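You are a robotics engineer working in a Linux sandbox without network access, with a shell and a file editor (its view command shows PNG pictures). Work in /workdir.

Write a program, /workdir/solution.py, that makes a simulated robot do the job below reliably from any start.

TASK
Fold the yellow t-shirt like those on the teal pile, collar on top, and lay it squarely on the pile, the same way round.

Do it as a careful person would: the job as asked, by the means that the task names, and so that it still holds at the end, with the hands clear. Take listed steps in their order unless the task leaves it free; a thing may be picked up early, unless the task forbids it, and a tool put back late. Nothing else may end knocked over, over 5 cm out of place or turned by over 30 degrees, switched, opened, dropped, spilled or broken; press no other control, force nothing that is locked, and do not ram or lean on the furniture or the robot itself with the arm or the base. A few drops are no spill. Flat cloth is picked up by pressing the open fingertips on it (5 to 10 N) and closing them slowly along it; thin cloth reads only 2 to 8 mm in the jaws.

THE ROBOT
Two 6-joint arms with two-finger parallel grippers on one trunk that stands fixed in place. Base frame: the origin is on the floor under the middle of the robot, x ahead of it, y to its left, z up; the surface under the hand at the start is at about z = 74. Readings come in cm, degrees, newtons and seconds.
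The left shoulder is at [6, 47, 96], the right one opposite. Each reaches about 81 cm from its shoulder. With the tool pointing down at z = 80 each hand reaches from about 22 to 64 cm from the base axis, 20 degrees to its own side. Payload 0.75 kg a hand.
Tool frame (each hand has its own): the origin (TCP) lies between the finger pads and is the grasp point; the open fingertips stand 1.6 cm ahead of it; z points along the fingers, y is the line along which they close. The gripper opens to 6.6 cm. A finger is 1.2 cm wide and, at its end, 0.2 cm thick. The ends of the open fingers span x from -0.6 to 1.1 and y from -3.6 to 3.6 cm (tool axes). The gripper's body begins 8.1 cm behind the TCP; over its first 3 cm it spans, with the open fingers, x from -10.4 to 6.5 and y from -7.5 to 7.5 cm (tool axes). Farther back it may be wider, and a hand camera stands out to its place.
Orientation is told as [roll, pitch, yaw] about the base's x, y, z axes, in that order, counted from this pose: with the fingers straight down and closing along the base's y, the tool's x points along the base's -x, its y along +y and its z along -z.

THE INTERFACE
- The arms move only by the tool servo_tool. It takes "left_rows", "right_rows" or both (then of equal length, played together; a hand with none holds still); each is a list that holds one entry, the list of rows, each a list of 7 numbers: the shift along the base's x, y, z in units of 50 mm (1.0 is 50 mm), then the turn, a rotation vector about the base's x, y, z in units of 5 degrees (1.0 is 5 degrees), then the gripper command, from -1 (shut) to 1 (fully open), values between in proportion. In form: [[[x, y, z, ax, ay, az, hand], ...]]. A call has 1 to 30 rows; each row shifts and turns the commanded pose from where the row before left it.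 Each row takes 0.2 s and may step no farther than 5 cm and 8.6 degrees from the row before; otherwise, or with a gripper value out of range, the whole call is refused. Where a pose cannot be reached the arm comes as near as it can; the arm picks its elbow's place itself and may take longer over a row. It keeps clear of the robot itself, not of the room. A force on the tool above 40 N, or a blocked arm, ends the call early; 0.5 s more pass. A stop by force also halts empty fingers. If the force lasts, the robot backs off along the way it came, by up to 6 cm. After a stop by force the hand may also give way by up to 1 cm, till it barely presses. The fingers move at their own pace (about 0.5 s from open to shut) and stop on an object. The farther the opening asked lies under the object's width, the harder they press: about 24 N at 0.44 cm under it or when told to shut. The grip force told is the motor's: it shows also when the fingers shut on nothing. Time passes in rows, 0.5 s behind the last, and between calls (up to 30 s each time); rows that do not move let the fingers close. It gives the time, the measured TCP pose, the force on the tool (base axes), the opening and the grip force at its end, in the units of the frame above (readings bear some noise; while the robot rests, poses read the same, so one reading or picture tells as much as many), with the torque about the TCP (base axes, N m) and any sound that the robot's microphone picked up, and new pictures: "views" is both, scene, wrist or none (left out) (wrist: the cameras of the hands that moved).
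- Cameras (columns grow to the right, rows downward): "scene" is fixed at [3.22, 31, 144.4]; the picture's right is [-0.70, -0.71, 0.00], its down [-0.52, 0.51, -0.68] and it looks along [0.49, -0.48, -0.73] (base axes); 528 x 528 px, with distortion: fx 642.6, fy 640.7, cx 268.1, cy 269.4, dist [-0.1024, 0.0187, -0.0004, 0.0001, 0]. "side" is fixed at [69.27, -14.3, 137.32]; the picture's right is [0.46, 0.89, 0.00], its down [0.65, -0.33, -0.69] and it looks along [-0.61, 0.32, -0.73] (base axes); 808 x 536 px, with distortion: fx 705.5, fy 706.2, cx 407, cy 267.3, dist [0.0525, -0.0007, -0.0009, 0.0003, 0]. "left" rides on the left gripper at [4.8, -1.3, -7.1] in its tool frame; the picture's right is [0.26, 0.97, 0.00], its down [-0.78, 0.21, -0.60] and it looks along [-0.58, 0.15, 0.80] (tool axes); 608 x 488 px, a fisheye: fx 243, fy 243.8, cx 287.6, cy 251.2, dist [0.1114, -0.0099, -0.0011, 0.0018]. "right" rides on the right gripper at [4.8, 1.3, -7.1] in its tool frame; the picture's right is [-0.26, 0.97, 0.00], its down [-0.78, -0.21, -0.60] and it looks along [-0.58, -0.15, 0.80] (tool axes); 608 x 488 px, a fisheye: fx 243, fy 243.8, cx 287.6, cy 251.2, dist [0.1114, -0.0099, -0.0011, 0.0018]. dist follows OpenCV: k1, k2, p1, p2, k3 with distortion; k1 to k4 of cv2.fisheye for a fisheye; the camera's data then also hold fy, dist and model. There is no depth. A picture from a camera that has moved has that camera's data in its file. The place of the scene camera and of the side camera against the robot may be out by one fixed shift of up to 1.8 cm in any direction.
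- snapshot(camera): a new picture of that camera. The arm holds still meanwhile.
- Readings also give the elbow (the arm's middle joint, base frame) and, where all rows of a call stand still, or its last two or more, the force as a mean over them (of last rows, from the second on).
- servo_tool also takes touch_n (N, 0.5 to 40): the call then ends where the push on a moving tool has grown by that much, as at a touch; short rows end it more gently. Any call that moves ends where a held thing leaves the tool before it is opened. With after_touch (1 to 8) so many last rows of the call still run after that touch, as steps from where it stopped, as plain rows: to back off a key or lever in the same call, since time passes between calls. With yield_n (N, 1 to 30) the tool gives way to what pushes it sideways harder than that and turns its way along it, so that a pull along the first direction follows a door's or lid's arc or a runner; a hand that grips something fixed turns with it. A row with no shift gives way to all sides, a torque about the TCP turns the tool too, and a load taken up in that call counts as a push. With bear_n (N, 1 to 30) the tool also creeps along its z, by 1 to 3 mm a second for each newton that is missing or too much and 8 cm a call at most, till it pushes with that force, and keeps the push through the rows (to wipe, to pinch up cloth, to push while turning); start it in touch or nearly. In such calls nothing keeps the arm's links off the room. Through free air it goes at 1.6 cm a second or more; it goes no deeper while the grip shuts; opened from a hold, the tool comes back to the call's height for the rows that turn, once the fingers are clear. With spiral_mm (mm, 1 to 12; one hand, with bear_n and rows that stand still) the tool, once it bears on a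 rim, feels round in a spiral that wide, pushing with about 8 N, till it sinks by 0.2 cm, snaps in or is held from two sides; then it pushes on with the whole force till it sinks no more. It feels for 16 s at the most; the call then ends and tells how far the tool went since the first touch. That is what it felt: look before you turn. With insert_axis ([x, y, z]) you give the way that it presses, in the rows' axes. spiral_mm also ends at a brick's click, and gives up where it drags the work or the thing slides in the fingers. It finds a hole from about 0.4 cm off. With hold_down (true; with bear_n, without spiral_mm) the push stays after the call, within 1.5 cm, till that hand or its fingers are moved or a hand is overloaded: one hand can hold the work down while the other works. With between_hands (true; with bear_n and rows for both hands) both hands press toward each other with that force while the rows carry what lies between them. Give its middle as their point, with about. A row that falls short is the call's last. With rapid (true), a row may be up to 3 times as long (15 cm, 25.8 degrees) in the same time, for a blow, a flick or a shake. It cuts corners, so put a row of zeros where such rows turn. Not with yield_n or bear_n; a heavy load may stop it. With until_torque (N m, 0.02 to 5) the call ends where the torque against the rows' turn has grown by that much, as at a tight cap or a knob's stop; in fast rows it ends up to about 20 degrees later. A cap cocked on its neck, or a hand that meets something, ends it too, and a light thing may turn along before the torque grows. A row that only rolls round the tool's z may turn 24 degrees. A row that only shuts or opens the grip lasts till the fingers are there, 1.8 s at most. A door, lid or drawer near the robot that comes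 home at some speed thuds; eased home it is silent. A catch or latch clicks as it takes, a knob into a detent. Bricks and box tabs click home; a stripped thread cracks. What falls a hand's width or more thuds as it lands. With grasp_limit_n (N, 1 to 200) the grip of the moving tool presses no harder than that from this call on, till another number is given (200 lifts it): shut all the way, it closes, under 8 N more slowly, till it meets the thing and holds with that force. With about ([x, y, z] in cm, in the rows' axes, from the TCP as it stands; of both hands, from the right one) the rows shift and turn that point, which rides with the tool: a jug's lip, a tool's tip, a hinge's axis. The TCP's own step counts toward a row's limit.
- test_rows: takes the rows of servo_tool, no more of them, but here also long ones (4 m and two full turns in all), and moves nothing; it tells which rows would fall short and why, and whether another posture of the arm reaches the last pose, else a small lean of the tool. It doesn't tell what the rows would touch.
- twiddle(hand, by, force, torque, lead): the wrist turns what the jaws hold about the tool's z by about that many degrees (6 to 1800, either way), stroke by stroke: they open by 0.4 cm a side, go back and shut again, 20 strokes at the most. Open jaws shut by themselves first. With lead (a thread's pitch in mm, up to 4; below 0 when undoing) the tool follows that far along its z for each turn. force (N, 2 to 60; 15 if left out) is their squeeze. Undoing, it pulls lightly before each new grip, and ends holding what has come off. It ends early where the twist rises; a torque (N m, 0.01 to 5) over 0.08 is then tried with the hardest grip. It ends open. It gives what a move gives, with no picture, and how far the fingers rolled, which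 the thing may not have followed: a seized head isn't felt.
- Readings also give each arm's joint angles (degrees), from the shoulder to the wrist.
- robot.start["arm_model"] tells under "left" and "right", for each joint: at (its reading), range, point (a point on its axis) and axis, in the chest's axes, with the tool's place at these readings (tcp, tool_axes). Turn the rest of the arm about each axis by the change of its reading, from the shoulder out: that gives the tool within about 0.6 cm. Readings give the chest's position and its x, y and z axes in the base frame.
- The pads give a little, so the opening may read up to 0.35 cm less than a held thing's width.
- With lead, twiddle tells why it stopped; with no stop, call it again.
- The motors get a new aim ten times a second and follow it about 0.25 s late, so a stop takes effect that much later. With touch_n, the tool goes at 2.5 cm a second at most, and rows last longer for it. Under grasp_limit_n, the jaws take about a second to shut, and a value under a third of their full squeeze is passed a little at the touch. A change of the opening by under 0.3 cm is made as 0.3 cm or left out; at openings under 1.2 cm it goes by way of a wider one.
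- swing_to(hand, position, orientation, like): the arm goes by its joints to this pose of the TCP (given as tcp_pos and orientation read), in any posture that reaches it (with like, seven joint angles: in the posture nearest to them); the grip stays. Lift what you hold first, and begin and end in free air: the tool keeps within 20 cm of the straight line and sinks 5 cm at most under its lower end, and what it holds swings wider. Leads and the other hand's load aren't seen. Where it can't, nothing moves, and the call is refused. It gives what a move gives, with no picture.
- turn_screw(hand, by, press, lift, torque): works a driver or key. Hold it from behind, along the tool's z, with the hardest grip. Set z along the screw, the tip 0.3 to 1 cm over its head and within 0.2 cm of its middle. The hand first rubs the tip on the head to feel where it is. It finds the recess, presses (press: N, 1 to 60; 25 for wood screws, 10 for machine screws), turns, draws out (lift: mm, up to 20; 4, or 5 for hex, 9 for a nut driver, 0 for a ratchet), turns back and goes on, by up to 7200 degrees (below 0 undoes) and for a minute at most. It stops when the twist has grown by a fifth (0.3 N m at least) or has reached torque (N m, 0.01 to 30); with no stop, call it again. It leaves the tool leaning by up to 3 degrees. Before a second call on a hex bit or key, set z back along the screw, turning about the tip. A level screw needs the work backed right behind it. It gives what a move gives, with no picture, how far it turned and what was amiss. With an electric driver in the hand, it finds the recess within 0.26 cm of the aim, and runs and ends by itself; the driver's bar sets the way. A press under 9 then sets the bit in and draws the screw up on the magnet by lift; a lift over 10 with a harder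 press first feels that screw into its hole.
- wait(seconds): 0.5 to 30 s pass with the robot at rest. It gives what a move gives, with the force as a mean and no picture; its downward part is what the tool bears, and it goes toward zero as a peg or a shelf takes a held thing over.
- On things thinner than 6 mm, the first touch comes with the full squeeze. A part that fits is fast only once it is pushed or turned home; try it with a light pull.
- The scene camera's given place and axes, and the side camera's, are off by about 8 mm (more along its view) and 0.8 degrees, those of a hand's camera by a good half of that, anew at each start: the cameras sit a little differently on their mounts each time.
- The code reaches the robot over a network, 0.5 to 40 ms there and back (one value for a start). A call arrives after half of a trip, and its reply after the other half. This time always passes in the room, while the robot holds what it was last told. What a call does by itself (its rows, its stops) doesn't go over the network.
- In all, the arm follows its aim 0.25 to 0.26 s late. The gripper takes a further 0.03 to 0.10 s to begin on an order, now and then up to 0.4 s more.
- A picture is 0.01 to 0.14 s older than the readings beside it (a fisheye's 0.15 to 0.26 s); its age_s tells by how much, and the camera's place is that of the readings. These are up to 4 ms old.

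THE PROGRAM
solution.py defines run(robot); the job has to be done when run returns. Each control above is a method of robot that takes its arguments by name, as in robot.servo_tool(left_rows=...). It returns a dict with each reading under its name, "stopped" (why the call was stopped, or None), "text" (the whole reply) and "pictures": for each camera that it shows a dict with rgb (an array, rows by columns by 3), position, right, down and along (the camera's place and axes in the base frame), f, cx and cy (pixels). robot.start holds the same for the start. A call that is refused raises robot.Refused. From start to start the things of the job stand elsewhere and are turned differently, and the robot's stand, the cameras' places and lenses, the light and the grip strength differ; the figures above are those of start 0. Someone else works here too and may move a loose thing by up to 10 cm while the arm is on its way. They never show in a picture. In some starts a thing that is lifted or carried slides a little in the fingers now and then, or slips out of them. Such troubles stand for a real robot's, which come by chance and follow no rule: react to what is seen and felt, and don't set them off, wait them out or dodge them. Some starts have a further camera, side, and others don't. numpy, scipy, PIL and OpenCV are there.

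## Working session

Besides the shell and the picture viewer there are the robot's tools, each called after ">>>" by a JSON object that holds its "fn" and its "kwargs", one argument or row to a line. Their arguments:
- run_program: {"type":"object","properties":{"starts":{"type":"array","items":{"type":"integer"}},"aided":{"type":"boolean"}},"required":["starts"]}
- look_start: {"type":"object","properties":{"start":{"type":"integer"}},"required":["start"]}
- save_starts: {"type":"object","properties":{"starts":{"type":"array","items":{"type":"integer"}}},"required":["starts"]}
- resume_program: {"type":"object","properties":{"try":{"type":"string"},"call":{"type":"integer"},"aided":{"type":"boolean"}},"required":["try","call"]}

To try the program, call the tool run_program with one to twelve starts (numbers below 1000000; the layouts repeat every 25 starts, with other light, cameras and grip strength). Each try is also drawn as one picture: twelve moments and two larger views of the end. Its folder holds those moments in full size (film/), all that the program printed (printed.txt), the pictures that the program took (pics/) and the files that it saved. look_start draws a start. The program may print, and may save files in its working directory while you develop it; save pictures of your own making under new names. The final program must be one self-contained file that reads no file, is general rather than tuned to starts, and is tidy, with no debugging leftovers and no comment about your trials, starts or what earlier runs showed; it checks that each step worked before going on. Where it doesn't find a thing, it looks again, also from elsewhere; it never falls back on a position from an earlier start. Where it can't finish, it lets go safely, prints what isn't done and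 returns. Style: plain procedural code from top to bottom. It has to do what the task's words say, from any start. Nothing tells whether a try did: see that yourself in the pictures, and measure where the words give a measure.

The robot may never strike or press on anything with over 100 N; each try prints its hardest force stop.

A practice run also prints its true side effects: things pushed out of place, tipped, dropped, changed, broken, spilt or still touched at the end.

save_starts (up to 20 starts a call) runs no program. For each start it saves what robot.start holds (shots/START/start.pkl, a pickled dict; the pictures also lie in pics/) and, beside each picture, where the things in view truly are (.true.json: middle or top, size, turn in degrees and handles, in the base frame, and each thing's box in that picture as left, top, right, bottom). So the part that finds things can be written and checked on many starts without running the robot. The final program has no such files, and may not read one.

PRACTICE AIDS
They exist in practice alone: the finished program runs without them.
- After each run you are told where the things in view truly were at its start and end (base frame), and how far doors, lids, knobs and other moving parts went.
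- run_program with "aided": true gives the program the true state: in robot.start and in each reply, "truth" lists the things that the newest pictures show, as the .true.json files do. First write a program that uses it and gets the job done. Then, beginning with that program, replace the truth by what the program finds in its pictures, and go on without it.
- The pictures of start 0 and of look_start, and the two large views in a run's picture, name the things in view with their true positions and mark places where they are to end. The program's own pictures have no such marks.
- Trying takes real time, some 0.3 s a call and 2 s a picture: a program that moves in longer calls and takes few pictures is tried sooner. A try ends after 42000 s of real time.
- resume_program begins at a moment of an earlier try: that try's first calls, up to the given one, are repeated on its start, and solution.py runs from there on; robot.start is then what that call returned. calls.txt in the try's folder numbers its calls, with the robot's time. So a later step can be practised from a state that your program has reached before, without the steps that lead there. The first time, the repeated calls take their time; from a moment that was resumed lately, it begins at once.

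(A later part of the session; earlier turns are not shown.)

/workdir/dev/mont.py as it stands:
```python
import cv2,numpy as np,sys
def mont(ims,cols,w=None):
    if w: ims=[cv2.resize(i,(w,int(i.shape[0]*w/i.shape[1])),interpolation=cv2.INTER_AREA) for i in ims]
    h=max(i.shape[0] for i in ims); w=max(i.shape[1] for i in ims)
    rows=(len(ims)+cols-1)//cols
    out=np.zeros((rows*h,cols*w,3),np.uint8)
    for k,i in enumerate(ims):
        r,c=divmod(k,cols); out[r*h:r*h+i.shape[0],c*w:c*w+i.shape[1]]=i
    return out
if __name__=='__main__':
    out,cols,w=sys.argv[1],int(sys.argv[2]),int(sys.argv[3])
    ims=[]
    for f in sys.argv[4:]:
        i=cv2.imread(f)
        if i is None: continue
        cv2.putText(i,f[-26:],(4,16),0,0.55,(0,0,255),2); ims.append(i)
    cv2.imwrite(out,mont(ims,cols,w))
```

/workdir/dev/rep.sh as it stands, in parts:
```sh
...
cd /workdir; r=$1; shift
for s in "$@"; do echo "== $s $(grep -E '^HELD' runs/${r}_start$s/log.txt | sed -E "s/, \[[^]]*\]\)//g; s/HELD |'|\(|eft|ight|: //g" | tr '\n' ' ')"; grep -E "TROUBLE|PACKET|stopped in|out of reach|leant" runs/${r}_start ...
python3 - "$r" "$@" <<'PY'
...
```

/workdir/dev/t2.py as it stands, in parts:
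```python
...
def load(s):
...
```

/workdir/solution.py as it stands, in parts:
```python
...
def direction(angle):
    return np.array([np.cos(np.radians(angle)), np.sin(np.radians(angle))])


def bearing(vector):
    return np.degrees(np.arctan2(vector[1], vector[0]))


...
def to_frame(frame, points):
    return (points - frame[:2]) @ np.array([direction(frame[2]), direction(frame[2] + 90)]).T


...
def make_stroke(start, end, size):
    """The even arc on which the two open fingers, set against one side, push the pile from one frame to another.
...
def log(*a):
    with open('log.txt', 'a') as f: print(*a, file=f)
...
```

View /tmp/rep.png

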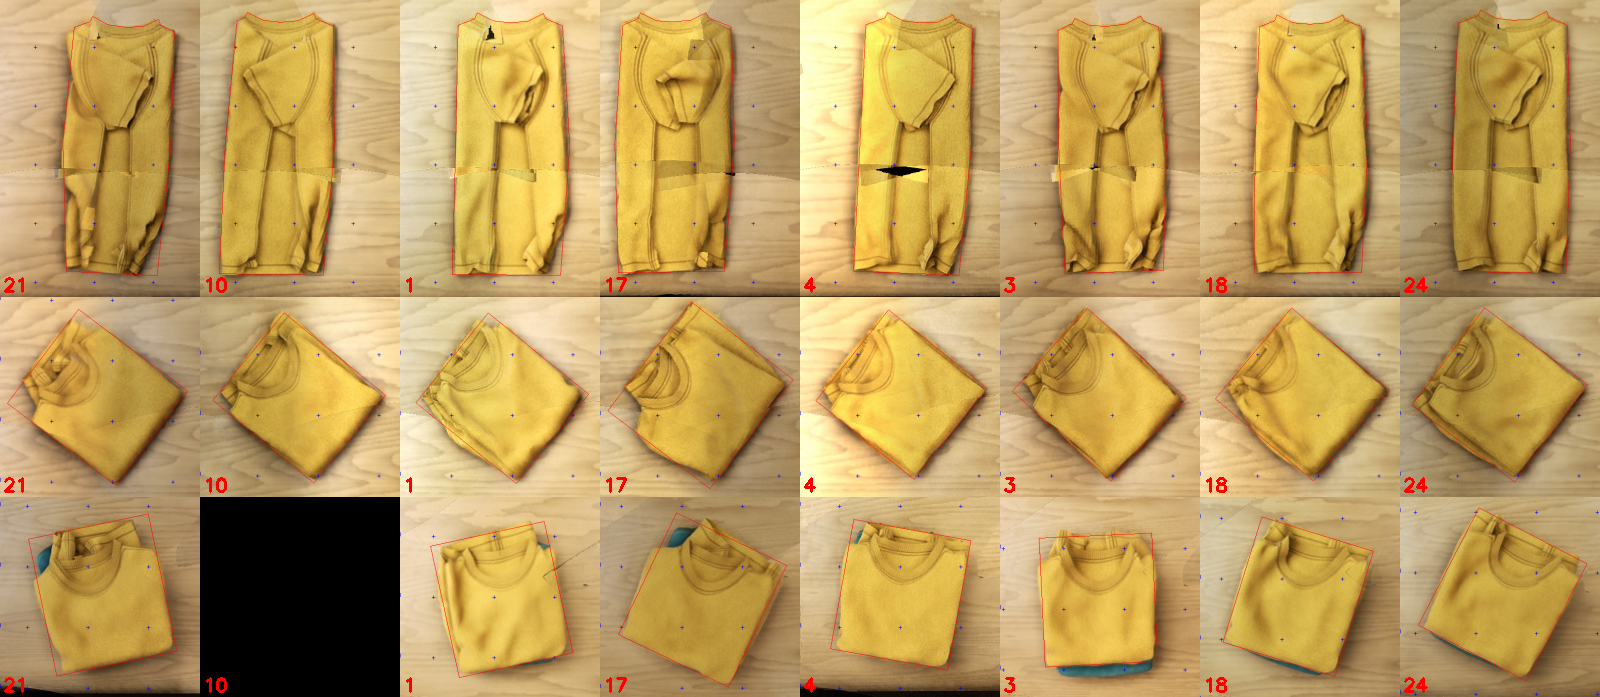

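```bash
cd /workdir; for s in 21 10; do echo == $s; grep -E "^STROKE|^PILE|  teal|TEXT" runs/028_start$s/log.txt | sed -E "s/array|np.float64|'|[{}()]//g; s/, size.*//; s/hand out of reach, approached as far as the arm can//; s/ +/ /g" | awk '/TEXT/{if(c++<2 || /stopped/)print; next}{c=0;print}' | cut -c1-170 | head -48; done
```

```text
== 21
PILE frame: [ 36.34, -42.18, 10.96]
 teal [[35.8, -42.1], 10.0, [37.2, -42.0], 8.0]
 teal [[35.8, -42.1], 10.0, [37.2, -42.0], 8.0]
 teal [[35.8, -42.1], 10.0, [37.2, -42.0], 8.0]
PILE frame: [ 36.35, -42.18, 11. ]
 teal [[35.8, -42.1], 10.0, [37.2, -42.0], 8.0]
STROKE [ 36.35 -42.18 11. ] [ 38.08 -23.1 25.92] 0.92 [ 35.12 -52.24] 101
PILE frame: [ 32.06, -26.1 , 31.44]
 teal [[31.7, -26.2], 31.0, [32.8, -26.5], 28.0]
STROKE [ 32.06 -26.1 31.44] [ 34.57 -31.88 44.14] 0.55 [ 27.01 -17.89] -59
 TEXT 176 14 None right : row 14 row 14: the arm would meet the robots body; short by 0.9 cm and 0.0 degrees
 TEXT 177 1 None right : row 1 row 1: the arm would meet the robots body; short by 2.2 cm and 1.0 degrees
 TEXT 185 5 stopped in row 5 right hand: the force on the tool passed its limit at 46 N the readings are from after the stop; the commanded pose is now the measured one s
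PILE frame: [ 33.95, -30.19, 27.34]
 teal [[33.6, -30.4], 29.0, [34.3, -29.7], 22.0]
STROKE [ 33.95 -30.19 27.34] [ 38.33 -35.4 8.41] 0.86 [ 29.22 -21.78] -63
 TEXT 195 13 None stops so far: 1, the hardest at 46 N
 TEXT 196 21 None stops so far: 1, the hardest at 46 N
PILE frame: [ 36.31, -35.89, 10.3 ]
 teal [[35.8, -36.1], 12.0, [37.0, -35.0], 5.0]
STROKE [ 36.31 -35.89 10.3 ] [ 37.76 -22.9 25.69] 0.94 [ 35.32 -45.87] 100
 TEXT 205 30 None stops so far: 1, the hardest at 46 N
 TEXT 206 4 None stops so far: 1, the hardest at 46 N
PILE frame: [ 34.63, -23.85, 32.93]
 teal [[34.4, -23.9], 33.0, [35.1, -24.5], 28.0]
STROKE [ 34.63 -23.85 32.93] [ 39.36 -29.39 19.88] 0.55 [ 29.21 -15.87] -57
 TEXT 216 14 None stops so far: 1, the hardest at 46 N
 TEXT 217 20 None stops so far: 1, the hardest at 46 N
PILE frame: [ 37.7 , -29.55, 20.01]
 teal [[37.4, -29.6], 19.0, [38.1, -29.2], 17.0]
STROKE [ 37.7 -29.55 20.01] [ 37.49 -23.44 27.09] 0.84 [ 38.85 -39.39] 110
 TEXT 226 30 None stops so far: 1, the hardest at 46 N
 TEXT 227 6 None stops so far: 1, the hardest at 46 N
PILE frame: [ 36.22, -24.17, 31.26]
 teal [[36.0, -24.2], 30.0, [36.5, -24.5], 29.0]
 TEXT 237 18 None stops so far: 1, the hardest at 46 N
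 TEXT 238 13 None stops so far: 1, the hardest at 46 N
 teal [[36.0, -24.2], 30.0, [36.5, -24.5], 29.0]
STROKE [ 36.22 -24.17 31.26] [ 41.8 -41.14 11.3 ] 0.2 [ 32.76 -14.99] -59
 TEXT 256 14 None stops so far: 1, the hardest at 46 N
 TEXT 257 27 None stops so far: 1, the hardest at 46 N
 teal [[41.5, -40.6], 10.0, [42.4, -39.9], 8.0]
STROKE [ 41.89 -40.61 10.67] [ 36.25 -41.93 10.56] 0.1 [ 53.33 -37.97] 191
 TEXT 266 22 None stops so far: 1, the hardest at 46 N
 TEXT 267 17 None stops so far: 1, the hardest at 46 N
 teal [[34.9, -42.0], 12.0, [35.7, -41.3], 10.0]
 TEXT 276 18 None stops so far: 1, the hardest at 46 N
== 10
PILE frame: [ 29.8 , -39.9 , 3.85]
 teal [[29.7, -39.9], 2.0, [30.9, -40.6], 0.0]
 teal [[29.7, -39.9], 2.0, [30.9, -40.6], 0.0]
 teal []
PILE frame: [ 29.69, -39.92, 3.54]
 teal [[29.7, -39.9], 2.0, [30.9, -40.6], 0.0]
STROKE [ 29.69 -39.92 3.54] [ 34.64 -17.61 14.24] 0.83 [ 27.17 -49.79] 94
PILE frame: [ 29.67, -19.17, 18.03]
 teal [[30.0, -19.3], 17.0, [30.9, -19.0], 15.0]
STROKE [ 29.67 -19.17 18.03] [ 35.71 -27.82 48.25] 0.42 [ 23.23 -11.07] -72
 TEXT 169 11 None right : row 11 row 11: the arm would meet the robots body; short by 0.9 cm and 0.0 degrees
 TEXT 170 1 None right : row 1 row 1: the arm would meet the robots body; short by 4.5 cm and 0.0 degrees
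PILE frame: [ 29.71, -19.19, 18.45]
 teal [[30.0, -19.3], 17.0, [30.9, -19.0], 15.0]
STROKE [ 29.71 -19.19 18.45] [ 35.73 -27.82 48.29] 0.41 [ 23.28 -11.12] -72
 TEXT 208 11 None right : row 11 row 11: the arm would meet the robots body; short by 0.6 cm and 0.0 degrees
 TEXT 209 1 None right : row 1 row 1: the arm would meet the robots body; short by 4.2 cm and 0.0 degrees
PILE frame: [ 29.7 , -19.22, 18.7 ]
 teal [[30.0, -19.3], 17.0, [30.9, -19.0], 15.0]
STROKE [ 29.7 -19.22 18.7 ] [ 35.72 -27.82 48.31] 0.4 [ 23.25 -11.16] -71
 TEXT 247 11 None right : row 11 row 11: the arm would meet the robots body; short by 0.8 cm and 0.0 degrees
 TEXT 248 1 None right : row 1 row 1: the arm would meet the robots body; short by 4.2 cm and 0.0 degrees
PILE frame: [ 29.69, -19.22, 18.56]
 teal [[30.0, -19.3], 17.0, [30.9, -19.0], 15.0]
STROKE [ 29.69 -19.22 18.56] [ 35.72 -27.82 48.3 ] 0.41 [ 23.24 -11.16] -71
 TEXT 286 11 None right : row 11 row 11: the arm would meet the robots body; short by 0.8 cm and 0.0 degrees
 TEXT 287 1 None right : row 1 row 1: the arm would meet the robots body; short by 4.5 cm and 1.0 degrees
PILE frame: [ 29.7 , -19.26, 18.74]
 teal [[30.0, -19.3], 17.0, [30.9, -19.0], 15.0]
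STROKE [ 29.7 -19.26 18.74] [ 35.72 -27.83 48.32] 0.41 [ 23.23 -11.23] -71
 TEXT 325 11 None right : row 11 row 11: the arm would meet the robots body; short by 1.0 cm and 0.0 degrees
 TEXT 326 1 None right : row 1 row 1: the arm would meet the robots body; short by 4.5 cm and 0.0 degrees
PILE frame: [ 29.73, -19.25, 18.67]
 teal [[30.0, -19.3], 17.0, [30.9, -19.0], 15.0]
STROKE [ 29.73 -19.25 18.67] [ 35.74 -27.82 48.31] 0.41 [ 23.27 -11.2 ] -71
 TEXT 364 11 None right : row 11 row 11: the arm would meet the robots body; short by 1.3 cm and 0.0 degrees
 TEXT 365 1 None right : row 1 row 1: the arm would meet the robots body; short by 4.7 cm and 0.0 degrees
PILE frame: [ 29.69, -19.23, 18.62]
 teal [[30.0, -19.3], 17.0, [30.9, -19.0], 15.0]
STROKE [ 29.69 -19.23 18.62] [ 35.72 -27.82 48.3 ] 0.41 [ 23.24 -11.18] -71
 TEXT 402 11 None right : row 11 row 11: the arm would meet the robots body; short by 0.9 cm and 0.0 degrees
 TEXT 403 1 None right : row 1 row 1: the arm would meet the robots body; short by 4.8 cm and 1.0 degrees
PILE frame: [ 29.7 , -19.23, 18.53]
 teal [[30.0, -19.3], 17.0, [30.9, -19.0], 15.0]
STROKE [ 29.7 -19.23 18.53] [ 31.27 -39.98 4.39] 0.28 [28.51 -9.41] -71
PILE frame: [ 33.46, -39.53, 4.49]
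 teal [[33.6, -39.5], 3.0, [34.7, -39.5], 1.0]
```

```bash
cd /workdir && for s in 1 17 4 3 18 24; do echo == $s; grep -E "^STROKE|^PILE|  teal|^PACKET end" runs/028_start$s/log.txt | sed -E "s/array|np.float64|'|[{}()]//g; s/, size.*//; s/ +/ /g" | uniq | cut -c1-120 | tail -n +3 | tr '\n' '|' | sed 's/|STROKE/\nSTROKE/g'; echo; done
```

```text
== 1
PILE frame: [ 49.22, -31.25, 3.61]| teal [[49.2, -30.9], 4.0, [50.6, -31.5], 1.0]
STROKE [ 49.22 -31.25 3.61] [ 50.15 -36.81 37.47] 0.58 [ 43.37 -21.9 ] -86|PILE frame: [ 50.44, -35.82, 36.74]| teal [[50.5, -35.6], 37.0, [51.4, -35.7], 33.0]
STROKE [ 50.44 -35.82 36.74] [ 39.1 -23.07 29.91] 0.32 [ 56.97 -43.05] 127|PILE frame: [ 39.1 , -23.56, 35.31]| teal [[39.2, -23.4], 35.0, [40.0, -23.5], 32.0]|PACKET end1 frame: [ 38.9 , -23.14, 45.1 ]| teal [[39.2, -23.4], 35.0, [40.0, -23.5], 32.0]
STROKE [ 39.1 -23.56 35.31] [ 43.72 -32.45 7.98] 0.25 [ 35.3 -14.36] -55|PACKET end2 frame: [ 43.15, -31.57, 14.22]| teal [[43.2, -31.9], 5.0, [44.5, -30.9], 6.0]
STROKE [ 43.11 -32.03 4.43] [ 49.3 -31.31 4.46] 0.08 [ 31.45 -33.38] 4|PACKET end3 frame: [ 49.62, -31.25, 12.3 ]| teal [[49.4, -31.7], 2.0, [50.1, -31.0], 3.0]|
== 17
PILE frame: [ 45.32, -43.84, -25.4 ]| teal [[44.9, -43.3], -26.0, [45.4, -44.0], -28.0]
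STROKE [ 45.32 -43.84 -25.4 ] [ 39.32 -23.14 29.63] 0.59 [ 46. -54.87] 65|PILE frame: [ 43.65, -21.33, 33.58]| teal [[43.0, -20.9], 33.0, [44.0, -21.0], 31.0]
STROKE [ 43.65 -21.33 33.58] [ 46.66 -28.84 31.49] 0.41 [ 40.04 -12.12] -56|PILE frame: [ 47.17, -27.72, 30.24]| teal [[46.6, -27.3], 29.0, [47.6, -27.2], 28.0]
STROKE [ 47.17 -27.72 30.24] [ 40.29 -22.25 30.19] 0.83 [ 55.22 -34.22] 120|PILE frame: [ 41.63, -22.16, 33.66]| teal [[40.8, -21.8], 33.0, [41.9, -21.6], 32.0]|PACKET end1 frame: [ 41.61, -21.82, 34.8 ]| teal [[40.8, -21.8], 33.0, [41.9, -21.6], 32.0]
STROKE [ 41.63 -22.16 33.66] [ 45.4 -43.9 -24.55] 0.23 [ 38.02 -12.94] -56|PACKET end2 frame: [ 44.56, -43.4 , -25.53]| teal [[43.9, -42.8], -28.0, [44.9, -42.8], -27.0]|
== 4
PILE frame: [ 36. , -30.92, -7.7 ]| teal [[35.4, -31.5], -9.0, [36.3, -33.0], -11.0]
STROKE [ 36. -30.92 -7.7 ] [ 36.42 -19.04 28. ] 0.47 [ 36.19 -40.72] 82|PILE frame: [ 34.9 , -19.7 , 31.93]| teal [[34.3, -20.4], 31.0, [35.4, -20.7], 29.0]
STROKE [ 34.9 -19.7 31.93] [ 38.12 -23.44 29.99] 0.38 [ 28.79 -12.1 ] -58|PILE frame: [ 37.08, -23.34, 28.91]| teal [[36.5, -23.9], 28.0, [37.5, -23.9], 27.0]|PACKET end1 frame: [ 36.68, -23.2 , 29.97]| teal [[36.0, -24.2], 30.0, [37.5, -23.9], 27.0]
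STROKE [ 37.08 -23.34 28.91] [ 34.51 -18.31 12.81] 0.26 [ 39.72 -32.94] 119|PACKET end2 frame: [ 34.18, -18.24, 15.48]| teal [[33.6, -19.2], 16.0, [35.4, -18.6], 15.0]
STROKE [ 34.53 -18.47 14.41] [ 36.08 -30.98 -6.85] 0.16 [33.5 -8.73] -76|PACKET end3 frame: [ 35.41, -30.07, -10.16]| teal [[34.5, -30.9], -9.0, [36.2, -31.8], -10.0]|
== 3
PILE frame: [ 41.81, -36.6 , -0.38]| teal [[42.5, -36.6], -1.0, [43.6, -37.5], -4.0]
STROKE [ 41.81 -36.6 -0.38] [ 39.1 -23.07 29.91] 0.22 [ 43.72 -46.3 ] 90|PILE frame: [ 38.95, -23.57, 33.98]| teal [[39.5, -23.6], 34.0, [40.6, -23.8], 31.0]|PACKET end1 frame: [ 38.43, -23.16, 38.73]| teal [[37.8, -25.0], 39.0, [39.5, -24.5], 35.0]
STROKE [ 38.95 -23.57 33.98] [ 41.89 -36.66 0.47] 0.41 [ 36.57 -13.49] -56|PACKET end2 frame: [ 41.56, -35.71, 2.71]| teal [[40.2, -36.3], 3.0, [42.3, -36.3], -2.0]|
== 18
 teal [[46.6, -31.8], -18.0, [47.2, -32.8], -20.0]|PILE frame: [ 46.68, -32.23, -17.33]| teal [[46.6, -31.8], -18.0, [47.2, -32.8], -20.0]
STROKE [ 46.68 -32.23 -17.33] [ 44.79 -38.11 -13.33] 0.1 [ 49.23 -22.91] -107|PILE frame: [ 44.94, -37.47, -15.15]| teal [[44.8, -37.2], -16.0, [45.8, -37.8], -17.0]
STROKE [ 44.94 -37.47 -15.15] [ 39.4 -22.76 28.12] 0.63 [ 47.86 -48.26] 75|PILE frame: [ 42.69, -21.94, 30.59]| teal [[42.3, -21.4], 29.0, [43.3, -21.3], 29.0]
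STROKE [ 42.69 -21.94 30.59] [ 45.96 -28.85 29.99] 0.19 [ 38.56 -13.16] -59|PILE frame: [ 46.06, -27.87, 26.97]| teal [[45.7, -27.5], 26.0, [46.9, -27.4], 26.0]
STROKE [ 46.06 -27.87 26.97] [ 39.76 -22.19 29.34] 0.77 [ 53.79 -34.77] 117|PILE frame: [ 41.66, -21.87, 31.81]| teal [[41.2, -21.4], 30.0, [42.3, -21.2], 30.0]|PACKET end1 frame: [ 41.59, -21.35, 35.5 ]| teal [[40.8, -21.7], 32.0, [42.3, -21.2], 30.0]
STROKE [ 41.66 -21.87 31.81] [ 46.3 -32.55 -15.05] 0.59 [ 38.44 -12.5 ] -58|PACKET end2 frame: [ 44.29, -31.3 , -15.42]| teal [[43.2, -30.9], -19.0, [44.8, -31.4], -18.0]
STROKE [ 43.93 -31.68 -19.11] [ 46.43 -32.49 -18.28] 0.07 [ 32.77 -28.36] -19|PACKET end3 frame: [ 47.07, -32.69, -17.07]| teal [[45.9, -32.3], -21.0, [46.5, -32.1], -19.0]|
== 24
PILE frame: [ 34.87, -33.51, -26.97]| teal [[35.1, -33.6], -28.0, [35.5, -34.3], -30.0]
STROKE [ 34.87 -33.51 -26.97] [ 38.27 -22.82 27.02] 0.69 [ 32.88 -43.36] 63|PILE frame: [ 36.28, -23.47, 30.44]| teal [[36.4, -23.7], 30.0, [37.5, -24.1], 28.0]|PACKET end1 frame: [ 37.16, -23.75, 27.65]| teal [[36.4, -23.7], 30.0, [37.5, -24.1], 28.0]
STROKE [ 36.28 -23.47 30.44] [ 35.34 -33.73 -26.8 ] 0.83 [ 37.23 -11.69] -60|PACKET end2 frame: [ 36.44, -34.42, -27.32]| teal [[36.2, -33.6], -24.0, [37.0, -33.9], -25.0]|
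```

```bash
cd /workdir && cat > dev/t17.py <<'E'
exec(open('/workdir/runs/028_start1/solution.py').read())
import ast
data=[]
for d in sorted(glob.glob('runs/02[78]_start*')):
    L=open(d+'/log.txt').read().split('\n'); last=None
    for i,l in enumerate(L):
        if l.startswith('  teal') and len(ast.literal_eval(l[7:]))==2: last=ast.literal_eval(l[7:])
        if l.startswith('STROKE'):
            a,b=[np.array(x.split(),float) for x in re.findall(r'\[([^\]]*)\]',l)[:2]]
            j=next(k for k in range(i,len(L)) if L[k].startswith('  teal')); nxt=ast.literal_eval(L[j][7:])
            if len(nxt)<2 or any('body' in x for x in L[i:j]): continue
            data.append(dict(run=d[5:],a=a,b=b,t0=np.r_[last[0][0],last[0][1]],b0=np.r_[last[1][0],last[1][1]],t1=np.r_[nxt[0][0],nxt[0][1]],b1=np.r_[nxt[1][0],nxt[1][1]]))
pickle.dump(data,open('dev/strokes.pkl','wb'))
size=np.array([23.,18.9]); N=1500
T=[];H=[]
for d in data:
    k=make_stroke(d['a'],d['b'],size); tips=np.r_[[k['tips'][0]-3*direction(k['headings'][0])],k['tips']]; h=np.r_[k['headings'][0],k['headings']]
    s=np.linspace(0,len(h)-1,N); T.append(np.c_[[np.interp(s,range(len(h)),tips[:,i]) for i in (0,1)]].T); H.append(np.interp(s,range(len(h)),h))
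    d['way']=round((k['headings'][0]-d['a'][2])/90)*90
T=np.array(T);H=np.radians(np.array(H)); way=np.radians([d['way'] for d in data]); dep=np.array([size[1]/2 if d['way']%180 else size[0]/2 for d in data])
def sim(mu,rho,gap,bias=0):
    q=np.array([d['b0'] for d in data]); q[:,2]=np.radians(q[:,2]); anchor=[None,None]
    for n in range(N):
        for it in range(3):
            nx=np.c_[np.cos(q[:,2]+way),np.sin(q[:,2]+way)]; tx=np.c_[-nx[:,1],nx[:,0]]; F=np.zeros((len(q),3))
            for f,sg in enumerate((1,-1)):
                p=T[:,n]+sg*3.4*np.c_[-np.sin(H[:,n]+bias),np.cos(H[:,n]+bias)]-q[:,:2]; a=(p*nx).sum(1); t=(p*tx).sum(1)
                fn=np.maximum(a+dep+gap,0)
                if anchor[f] is None: anchor[f]=t.copy()
                ft=np.clip(t-anchor[f],-mu*fn,mu*fn); anchor[f]=t-ft
                F[:,:2]+=fn[:,None]*nx+ft[:,None]*tx; F[:,2]+=(a*ft-t*fn)/rho**2
            q+=0.2*F
    q[:,2]=np.degrees(q[:,2]); return q
B1=np.array([d['b1'] for d in data]); print(len(data))
for rho in (6.5,7.3,8.2,9.2,10.5):
    print(rho,' | '.join(f"{mu}: {np.sqrt(((e:=sim(mu,rho,0.3)-B1)[:,:2]**2).sum(1).mean()):.2f} {e[:,2].std():.1f}" for mu in (0,0.1,0.2,0.3,0.5,1)))
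for d in data:
    def sl(a,b): return (bearing(b[:2]-a[:2])-(a[2]+b[2])/2-d['way']+180)%360-180
    print(d['run'],d['way'],'len %.0f turn %.0f slant %.0f -> turn %.0f slant %.0f'%(np.linalg.norm(d['b'][:2]-d['a'][:2]),d['b'][2]-d['a'][2],sl(d['a'],d['b']),d['b1'][2]-d['b0'][2],sl(d['b0'],d['b1'])),'miss',to_frame(d['b']+[0,0,d['way']],d['b1'][:2]-(d['b0'][:2]-d['a'][:2])).round(1), round(d['b1'][2]-d['b'][2]))
E
python3 dev/t17.py
```

```text
43
6.5 0: 1.33 2.6 | 0.1: 1.10 2.6 | 0.2: 1.04 2.6 | 0.3: 1.22 2.6 | 0.5: 1.75 2.6 | 1: 2.11 2.6
7.3 0: 1.33 2.6 | 0.1: 1.08 2.6 | 0.2: 1.00 2.6 | 0.3: 1.21 2.6 | 0.5: 1.77 2.6 | 1: 2.15 2.6
8.2 0: 1.33 2.7 | 0.1: 1.07 2.7 | 0.2: 1.00 2.6 | 0.3: 1.26 2.6 | 0.5: 1.87 2.6 | 1: 2.17 2.6
9.2 0: 1.32 2.9 | 0.1: 1.06 2.9 | 0.2: 1.02 2.7 | 0.3: 1.33 2.6 | 0.5: 1.96 2.6 | 1: 2.18 2.6
10.5 0: 1.43 4.0 | 0.1: 1.17 4.0 | 0.2: 1.21 3.5 | 0.3: 1.52 3.0 | 0.5: 2.08 2.7 | 1: 2.24 2.7
027_start15 90 len 24 turn 49 slant -5 -> turn 53 slant -1 miss [-0.   1.5] 2
027_start15 -90 len 23 turn -54 slant -4 -> turn -53 slant 1 miss [-0.4  0.7] -3
027_start19 90 len 9 turn -6 slant -25 -> turn 0 slant -4 miss [0.1 3. ] 2
027_start19 -90 len 7 turn -23 slant 13 -> turn -24 slant 9 miss [-1.2 -1.3] -3
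027_start19 90 len 7 turn 20 slant -25 -> turn 23 slant -2 miss [-0.3  2.9] 1
027_start19 -90 len 8 turn 2 slant -11 -> turn -1 slant 1 miss [-0.2  1.3] -5
027_start20 90 len 21 turn 8 slant 13 -> turn 13 slant 11 miss [ 0.1 -1.1] 1
027_start20 -90 len 21 turn -12 slant 7 -> turn -12 slant 9 miss [-0.8 -0.9] -3
027_start3 90 len 14 turn 32 slant 3 -> turn 36 slant -0 miss [ 0.5 -1.3] 1
027_start3 -90 len 14 turn -36 slant -4 -> turn -35 slant 1 miss [-0.6  0.2] -3
027_start4 90 len 8 turn 37 slant -13 -> turn 41 slant -7 miss [0.8 0.3] 1
027_start4 -90 len 8 turn -41 slant -6 -> turn -31 slant -2 miss [-1.4  0.3] 7
028_start1 -90 len 6 turn 34 slant -11 -> turn 32 slant -6 miss [-1.2  0.7] -4
028_start1 90 len 17 turn -7 slant 8 -> turn -1 slant 11 miss [-0.4  0.3] 2
028_start1 -90 len 10 turn -27 slant 6 -> turn -26 slant 12 miss [-1.5  0.1] -2
028_start1 0 len 6 turn 0 slant 2 -> turn -3 slant -6 miss [-0.7 -0.8] -1
028_start10 90 len 23 turn 11 slant -21 -> turn 15 slant -8 miss [0.5 5. ] 1
028_start10 -90 len 21 turn -14 slant -7 -> turn -14 slant 3 miss [-0.1  2.2] -3
028_start17 90 len 22 turn 55 slant 14 -> turn 59 slant 2 miss [-0.3 -5.1] 1
028_start17 -90 len 8 turn -2 slant -11 -> turn -3 slant 1 miss [-0.8  1.2] -3
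028_start17 90 len 9 turn -0 slant 21 -> turn 4 slant 16 miss [-0.5 -1.1] 2
028_start17 -90 len 22 turn -58 slant 5 -> turn -59 slant 6 miss [-0.2 -0.9] -2
028_start18 -90 len 6 turn 4 slant -2 -> turn 3 slant 3 miss [-1.   0.3] -4
028_start18 90 len 16 turn 43 slant 14 -> turn 46 slant 3 miss [ 0.1 -3.5] 1
028_start18 -90 len 8 turn -1 slant -5 -> turn -3 slant 3 miss [-0.5  0.7] -4
028_start18 90 len 8 turn 2 slant 20 -> turn 4 slant 9 miss [-0.4 -1.7] 1
028_start18 -90 len 12 turn -47 slant 15 -> turn -48 slant 8 miss [ 0.1 -2.2] -3
028_start18 0 len 3 turn 1 slant 1 -> turn -1 slant -4 miss [-0.8 -0.1] -1
028_start21 90 len 19 turn 15 slant -24 -> turn 20 slant -2 miss [-0.5  7.1] 2
028_start21 -90 len 7 turn -19 slant 22 -> turn -17 slant 13 miss [-0.2 -1.7] -3
028_start21 90 len 13 turn 15 slant -24 -> turn 23 slant -6 miss [-0.8  4.1] 2
028_start21 -90 len 7 turn -13 slant 14 -> turn -11 slant 10 miss [-1.4 -1.3] -3
028_start21 90 len 6 turn 7 slant -22 -> turn 12 slant -4 miss [-0.6  1.9] 2
028_start21 -90 len 18 turn -20 slant -3 -> turn -21 slant 2 miss [-1.5  0.6] -3
028_start21 180 len 6 turn -0 slant 3 -> turn 2 slant 3 miss [ 1.1 -0.1] -1
028_start24 90 len 11 turn 54 slant -18 -> turn 58 slant -10 miss [0.2 1.5] 1
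028_start24 -90 len 10 turn -57 slant -7 -> turn -53 slant -4 miss [-0.6  0.2] 2
028_start3 90 len 14 turn 30 slant -3 -> turn 35 slant -1 miss [0.3 0.2] 1
028_start3 -90 len 13 turn -34 slant -5 -> turn -37 slant -3 miss [-1.3 -0.1] -2
028_start4 90 len 12 turn 36 slant -12 -> turn 40 slant -5 miss [1. 1.] 1
028_start4 -90 len 5 turn -2 slant 10 -> turn -2 slant 5 miss [-1.  -0.7] -3
028_start4 90 len 6 turn -16 slant 6 -> turn -12 slant 1 miss [ 0.2 -0.5] 2
028_start4 -90 len 13 turn -21 slant 3 -> turn -25 slant 1 miss [ 0.8 -0.7] -3
```

```bash
cd /workdir; for s in 17 21 1 24; do echo "== $s"; sed -n '/FIT top2_1/,/truth packet1/p' runs/028_start$s/log.txt | grep -E "FIT|HELD|HEM|truth" | cut -c1-230;  sed -n '/^HEM/,/truth packet1/p' runs/028_start$s/log.txt | grep -E "^#" | sed -n 3,4p | cut -c1-150; done; python3 dev/mont.py /tmp/m.png 6 266 runs/028_start{17,21,1,24,3,18}/hem.png runs/028_start{17,21,1,24,3,18}/packet1.png runs/028_start{17,21,1,24,3,18}/end1.png
```

```text
== 17
FIT top2_1 [21.79  3.07  0.69] {1: array([ 9.82, 10.13,  8.6 ]), -1: array([ 8.19, 10.17,  9.79])}
HELD {'left': (0.0, [61.3, 11.2]), 'right': (0.29, [60.9, -4.0])}
HELD {'left': (0.29, [61.6, 9.7])}
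HEM 25.5 guess 23.7
  truth packet1 142 {'centre': [34.6, 3.3, 75.2], 'top_z': 77.7, 'own_corners': [[24.2, 4.4, 74.7], [24.2, 11.0, 75.7], [33.2, -1.2, 76.5], [38.5, 0.0, 75.0]], 'lies_open': 0.31, 'neck': [25.3, 2.9, 76.8]}
#133 t=157.8 real=1223 l [  29.1    9.9   76.7 -119.3   35.     0.     0. ] d=[ 0.  -0.1  0.2] F=[3.2, -1.4, -0.9] o=0.29 g=33.0 
#133 t=157.8 real=1223 r [ 28.9  -4.9  76.7 120.7  35.    0.    0. ] d=[-0.2 -0.3 -0. ] F=[3.5, 3.0, -2.5] o=0.29 g=33.1 
== 21
FIT top2_1 [21.55 -3.08 -2.94] {-1: array([7.62, 8.85, 8.35]), 1: array([7.83, 9.52, 8.64])}
HELD {'left': (0.0, [59.5, 4.1]), 'right': (0.48, [60.1, -11.7])}
HELD {'left': (0.35, [61.0, 1.7])}
HEM 24.5 guess 23.7
  truth packet1 135 {'centre': [34.1, -3.4, 75.3], 'top_z': 77.6, 'own_corners': [[21.4, -5.7, 76.1], [23.6, -3.4, 75.6], [33.9, -6.0, 74.5], [33.7, 1.0, 75.4]], 'lies_open': 0.28, 'neck': [25.5, -3.1, 76.2]}
#126 t=150.1 real=1283 l [  28.6    3.9   76.7 -122.9   35.     0.     0. ] d=[0.3 0.  0.3] F=[5.0, -4.1, -3.4] o=0.32 g=25.0 
#126 t=150.1 real=1283 r [ 27.4 -10.5  76.7 117.1  35.    0.    0. ] d=[ 0.2 -0.   0.2] F=[2.0, 1.4, 1.8] o=0.44 g=3.1 
== 1
FIT top2_1 [21.26 -2.53 -0.23] {-1: array([ 8.68, 10.2 ,  8.87]), 1: array([9.72, 9.18, 8.88])}
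HELD {'left': (0.3, [61.4, 3.9]), 'right': (0.15, [61.7, -9.3])}
HEM 23.7 guess 23.7
  truth packet1 135 {'centre': [33.9, -2.8, 75.3], 'top_z': 77.9, 'own_corners': [[22.7, -9.2, 75.7], [22.3, -1.1, 75.7], [34.7, -5.3, 74.5], [33.0, 0.4, 75.4]], 'lies_open': 0.27, 'neck': [24.5, -1.7, 76.0]}
#126 t=155.2 real=1084 l [  27.     4.5   76.7 -120.2   35.     0.     0. ] d=[0.1 0.3 0.1] F=[2.5, -3.1, -0.3] o=0.3 g=32.6 
#126 t=155.2 real=1084 r [ 27.   -9.6  76.7 119.8  35.    0.    0. ] d=[-0.2  0.2  0.4] F=[1.2, -0.1, 1.9] o=0.15 g=33.2 
== 24
FIT top2_1 [21.75 -2.24 -1.32] {-1: array([ 9.94, 10.22,  9.17]), 1: array([9.13, 9.83, 9.38])}
HELD {'left': (0.29, [62.0, 3.9]), 'right': (0.44, [61.5, -10.0])}
HEM 24.7 guess 23.7
  truth packet1 135 {'centre': [35.4, -3.4, 75.2], 'top_z': 77.5, 'own_corners': [[24.0, -8.9, 76.0], [24.8, 0.0, 74.8], [36.7, -5.8, 74.5], [34.8, 0.7, 75.2]], 'lies_open': 0.29, 'neck': [26.5, -2.3, 75.2]}
#126 t=148.3 real=1075 l [  28.2    5.2   76.7 -121.3   35.     0.     0. ] d=[ 0.  -0.   0.3] F=[4.0, -3.3, -1.8] o=0.27 g=27.8 
#126 t=148.3 real=1075 r [ 27.8  -9.7  76.7 118.7  35.    0.    0. ] d=[ 0.1 -0.   0.4] F=[1.6, 1.9, 1.6] o=0.27 g=28.3 
```

View /tmp/m.png

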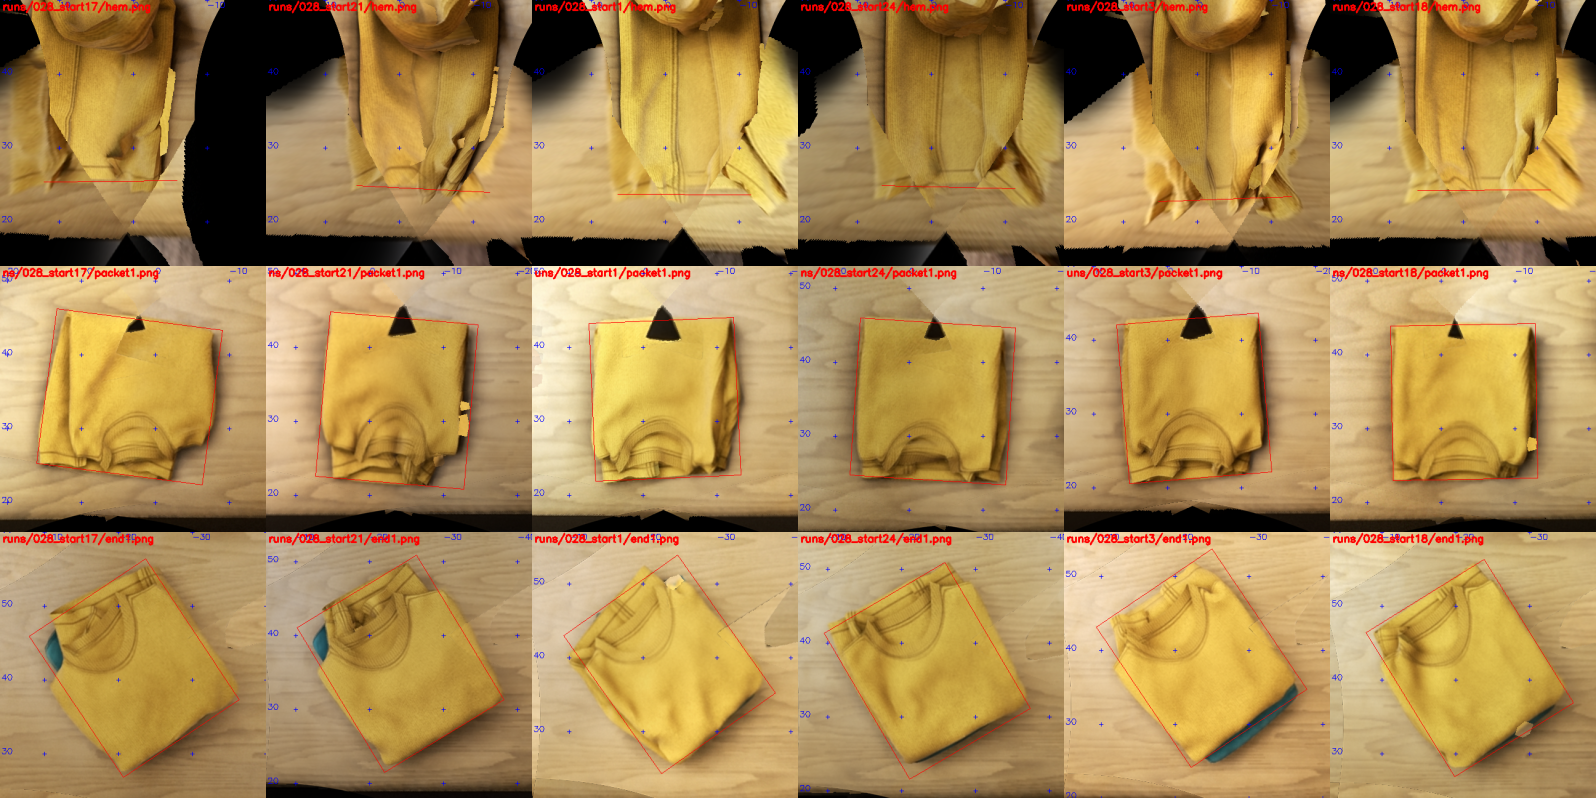

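```bash
cd /workdir && for s in 17 21; do sed -n '/FIT top2_1/,/^HELD/p' runs/028_start$s/log.txt | cut -c1-130 | head -6; ls runs/028_start$s/pics | grep -E "left|right" | grep png | sed -n '28,60p' | tr '\n' ' '; done; cat runs/028_start21/pics/$(ls runs/028_start21/pics | grep json | sed -n 30p)
```

```text
FIT top2_1 [21.79  3.07  0.69] {1: array([ 9.82, 10.13,  8.6 ]), -1: array([ 8.19, 10.17,  9.79])}
SAVED top2_1 call 113
#114 t=136.5 real=786 l [ 63.   11.4  89.  -44.3  35.    0.    6.6] d=[-0.1  0.1 -0.1] F=[-6.5, 4.0, 1.1] o=6.59 g=0.1 
#114 t=136.5 real=786 r [62.7 -5.4 89.  45.7 36.5  0.   6.6] d=[-0.1  0.  -0.4] F=[-7.0, -5.8, 0.1] o=6.59 g=0.0 
LIES yellow True 193 [0.25 0.32 0.44]
#117 t=137.9 real=791 l [ 62.4  13.   76.4 -44.3  35.    0.    4.3] d=[-0.3  0.2  0.1] F=[2.1, -1.0, 1.7] o=4.32 g=0.0 
070_left.png 071_right.png 075_left.png 076_right.png 090_left.png 091_right.png 093_left.png 094_right.png 107_left.png 108_right.png 110_left.png 111_right.png 115_right.png 116_left.png 129_left.png 130_right.png 132_left.png 133_right.png 135_left.png 136_right.png 144_left.png 153_left.png 154_right.png 161_left.png 162_right.png 164_left.png 165_right.png 176_left.png 177_right.png 180_left.png 181_right.png 185_right.png 187_right.png FIT top2_1 [21.55 -3.08 -2.94] {-1: array([7.62, 8.85, 8.35]), 1: array([7.83, 9.52, 8.64])}
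SAVED top2_1 call 106
#107 t=127.9 real=894 l [ 62.6   2.7  89.  -47.9  45.    0.    6.6] d=[-0.1 -0.  -0.5] F=[-9.4, 6.1, 0.4] o=6.6 g=0.1 
#107 t=127.9 real=894 r [ 62.  -12.7  89.   42.1  35.    0.    6.6] d=[-0.2  0.1 -0. ] F=[0.2, 1.0, 2.3] o=6.6 g=0.0 
LIES yellow True 204 [0.14 0.18 0.39]
#110 t=129.5 real=903 l [ 60.8   5.8  76.4 -47.9  35.    0.    4.3] d=[-0.2  0.1  0.2] F=[2.5, -1.3, 1.4] o=4.3 g=0.1 
074_left.png 075_right.png 077_left.png 078_right.png 091_left.png 092_right.png 095_left.png 096_right.png 099_left.png 100_right.png 109_right.png 123_left.png 124_right.png 126_left.png 127_right.png 129_left.png 130_right.png 139_left.png 147_left.png 148_right.png 155_left.png 156_right.png 158_left.png 159_right.png 170_left.png 171_right.png 174_left.png 175_right.png 179_right.png 181_right.png 184_right.png 192_right.png 194_right.png {"position": [23.86, -9.91, 98.67], "right": [-0.8511, 0.5077, 0.1338], "down": [0.525, 0.8251, 0.2086], "along": [-0.0045, 0.2478, -0.9688], "f": 243.0, "cx": 287.6, "cy": 251.2, "fy": 243.8, "dist": [0.1114, -0.0099, -0.0011, 0.0018], "model": "fisheye", "age_s": 0.165}
```

```bash
cd /workdir && cat runs/028_start17/pics/116_left.json; cat runs/028_start17/pics/115_right.json; python3 dev/mont.py /tmp/m.png 3 520 runs/028_start17/pics/116_left.png runs/028_start17/pics/115_right.png runs/028_start21/pics/109_right.png
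```

```text
{"position": [23.31, -12.77, 97.68], "right": [-0.882, 0.4599, 0.1026], "down": [0.4707, 0.8485, 0.2421], "along": [0.0244, 0.2618, -0.9648], "f": 243.0, "cx": 287.6, "cy": 251.2, "fy": 243.8, "dist": [0.1114, -0.0099, -0.0011, 0.0018], "model": "fisheye", "age_s": 0.168}{"position": [48.67, -15.54, 97.14], "right": [0.7303, 0.6826, -0.027], "down": [0.5712, -0.5886, 0.5721], "along": [0.3746, -0.4333, -0.8197], "f": 243.0, "cx": 287.6, "cy": 251.2, "fy": 243.8, "dist": [0.1114, -0.0099, -0.0011, 0.0018], "model": "fisheye", "age_s": 0.227}
```

View /tmp/m.png

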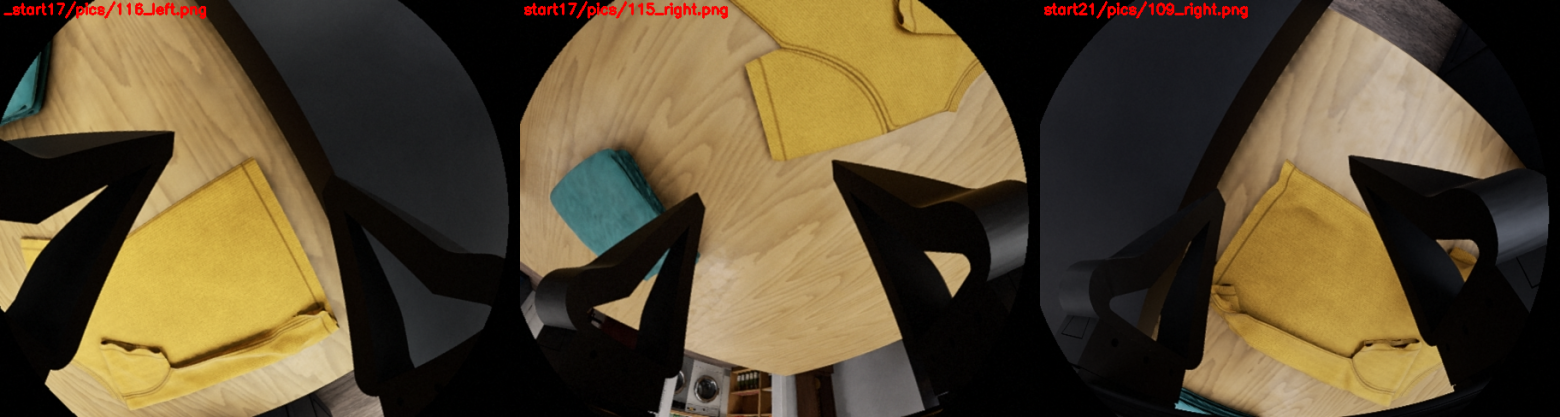

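```bash
cd /workdir && python3 - <<'E'
import json,glob
for s in (17,21):
    print(s,[(f.split('/')[-1][:-5],json.load(open(f))['position']) for f in sorted(glob.glob(f'runs/028_start{s}/pics/*.json')) if ('left' in f or 'right' in f) and 'true' not in f and 118<int(f.split('/')[-1][:3])<150])
E
```

```text
17 [('129_left', [25.27, 13.89, 105.48]), ('130_right', [25.64, -13.53, 105.76]), ('132_left', [43.16, 11.63, 103.98]), ('133_right', [43.45, -12.08, 104.24]), ('135_left', [54.71, 16.64, 92.92]), ('136_right', [55.22, -11.14, 92.33]), ('144_left', [54.74, 17.77, 93.24])]
21 [('123_left', [25.44, 13.77, 105.84]), ('124_right', [25.78, -13.81, 106.29]), ('126_left', [44.02, 11.89, 104.62]), ('127_right', [44.09, -12.1, 104.85]), ('129_left', [55.34, 8.89, 91.59]), ('130_right', [54.5, -18.08, 93.59]), ('139_left', [54.62, 11.14, 93.83]), ('147_left', [45.02, 11.68, 86.89]), ('148_right', [43.12, -20.3, 87.42])]
```

```bash
cd /workdir && python3 dev/mont.py /tmp/m.png 3 520 runs/028_start17/pics/{135_left,136_right,144_left}.png runs/028_start21/pics/{129_left,130_right,139_left}.png
```

```text
(no output)
```

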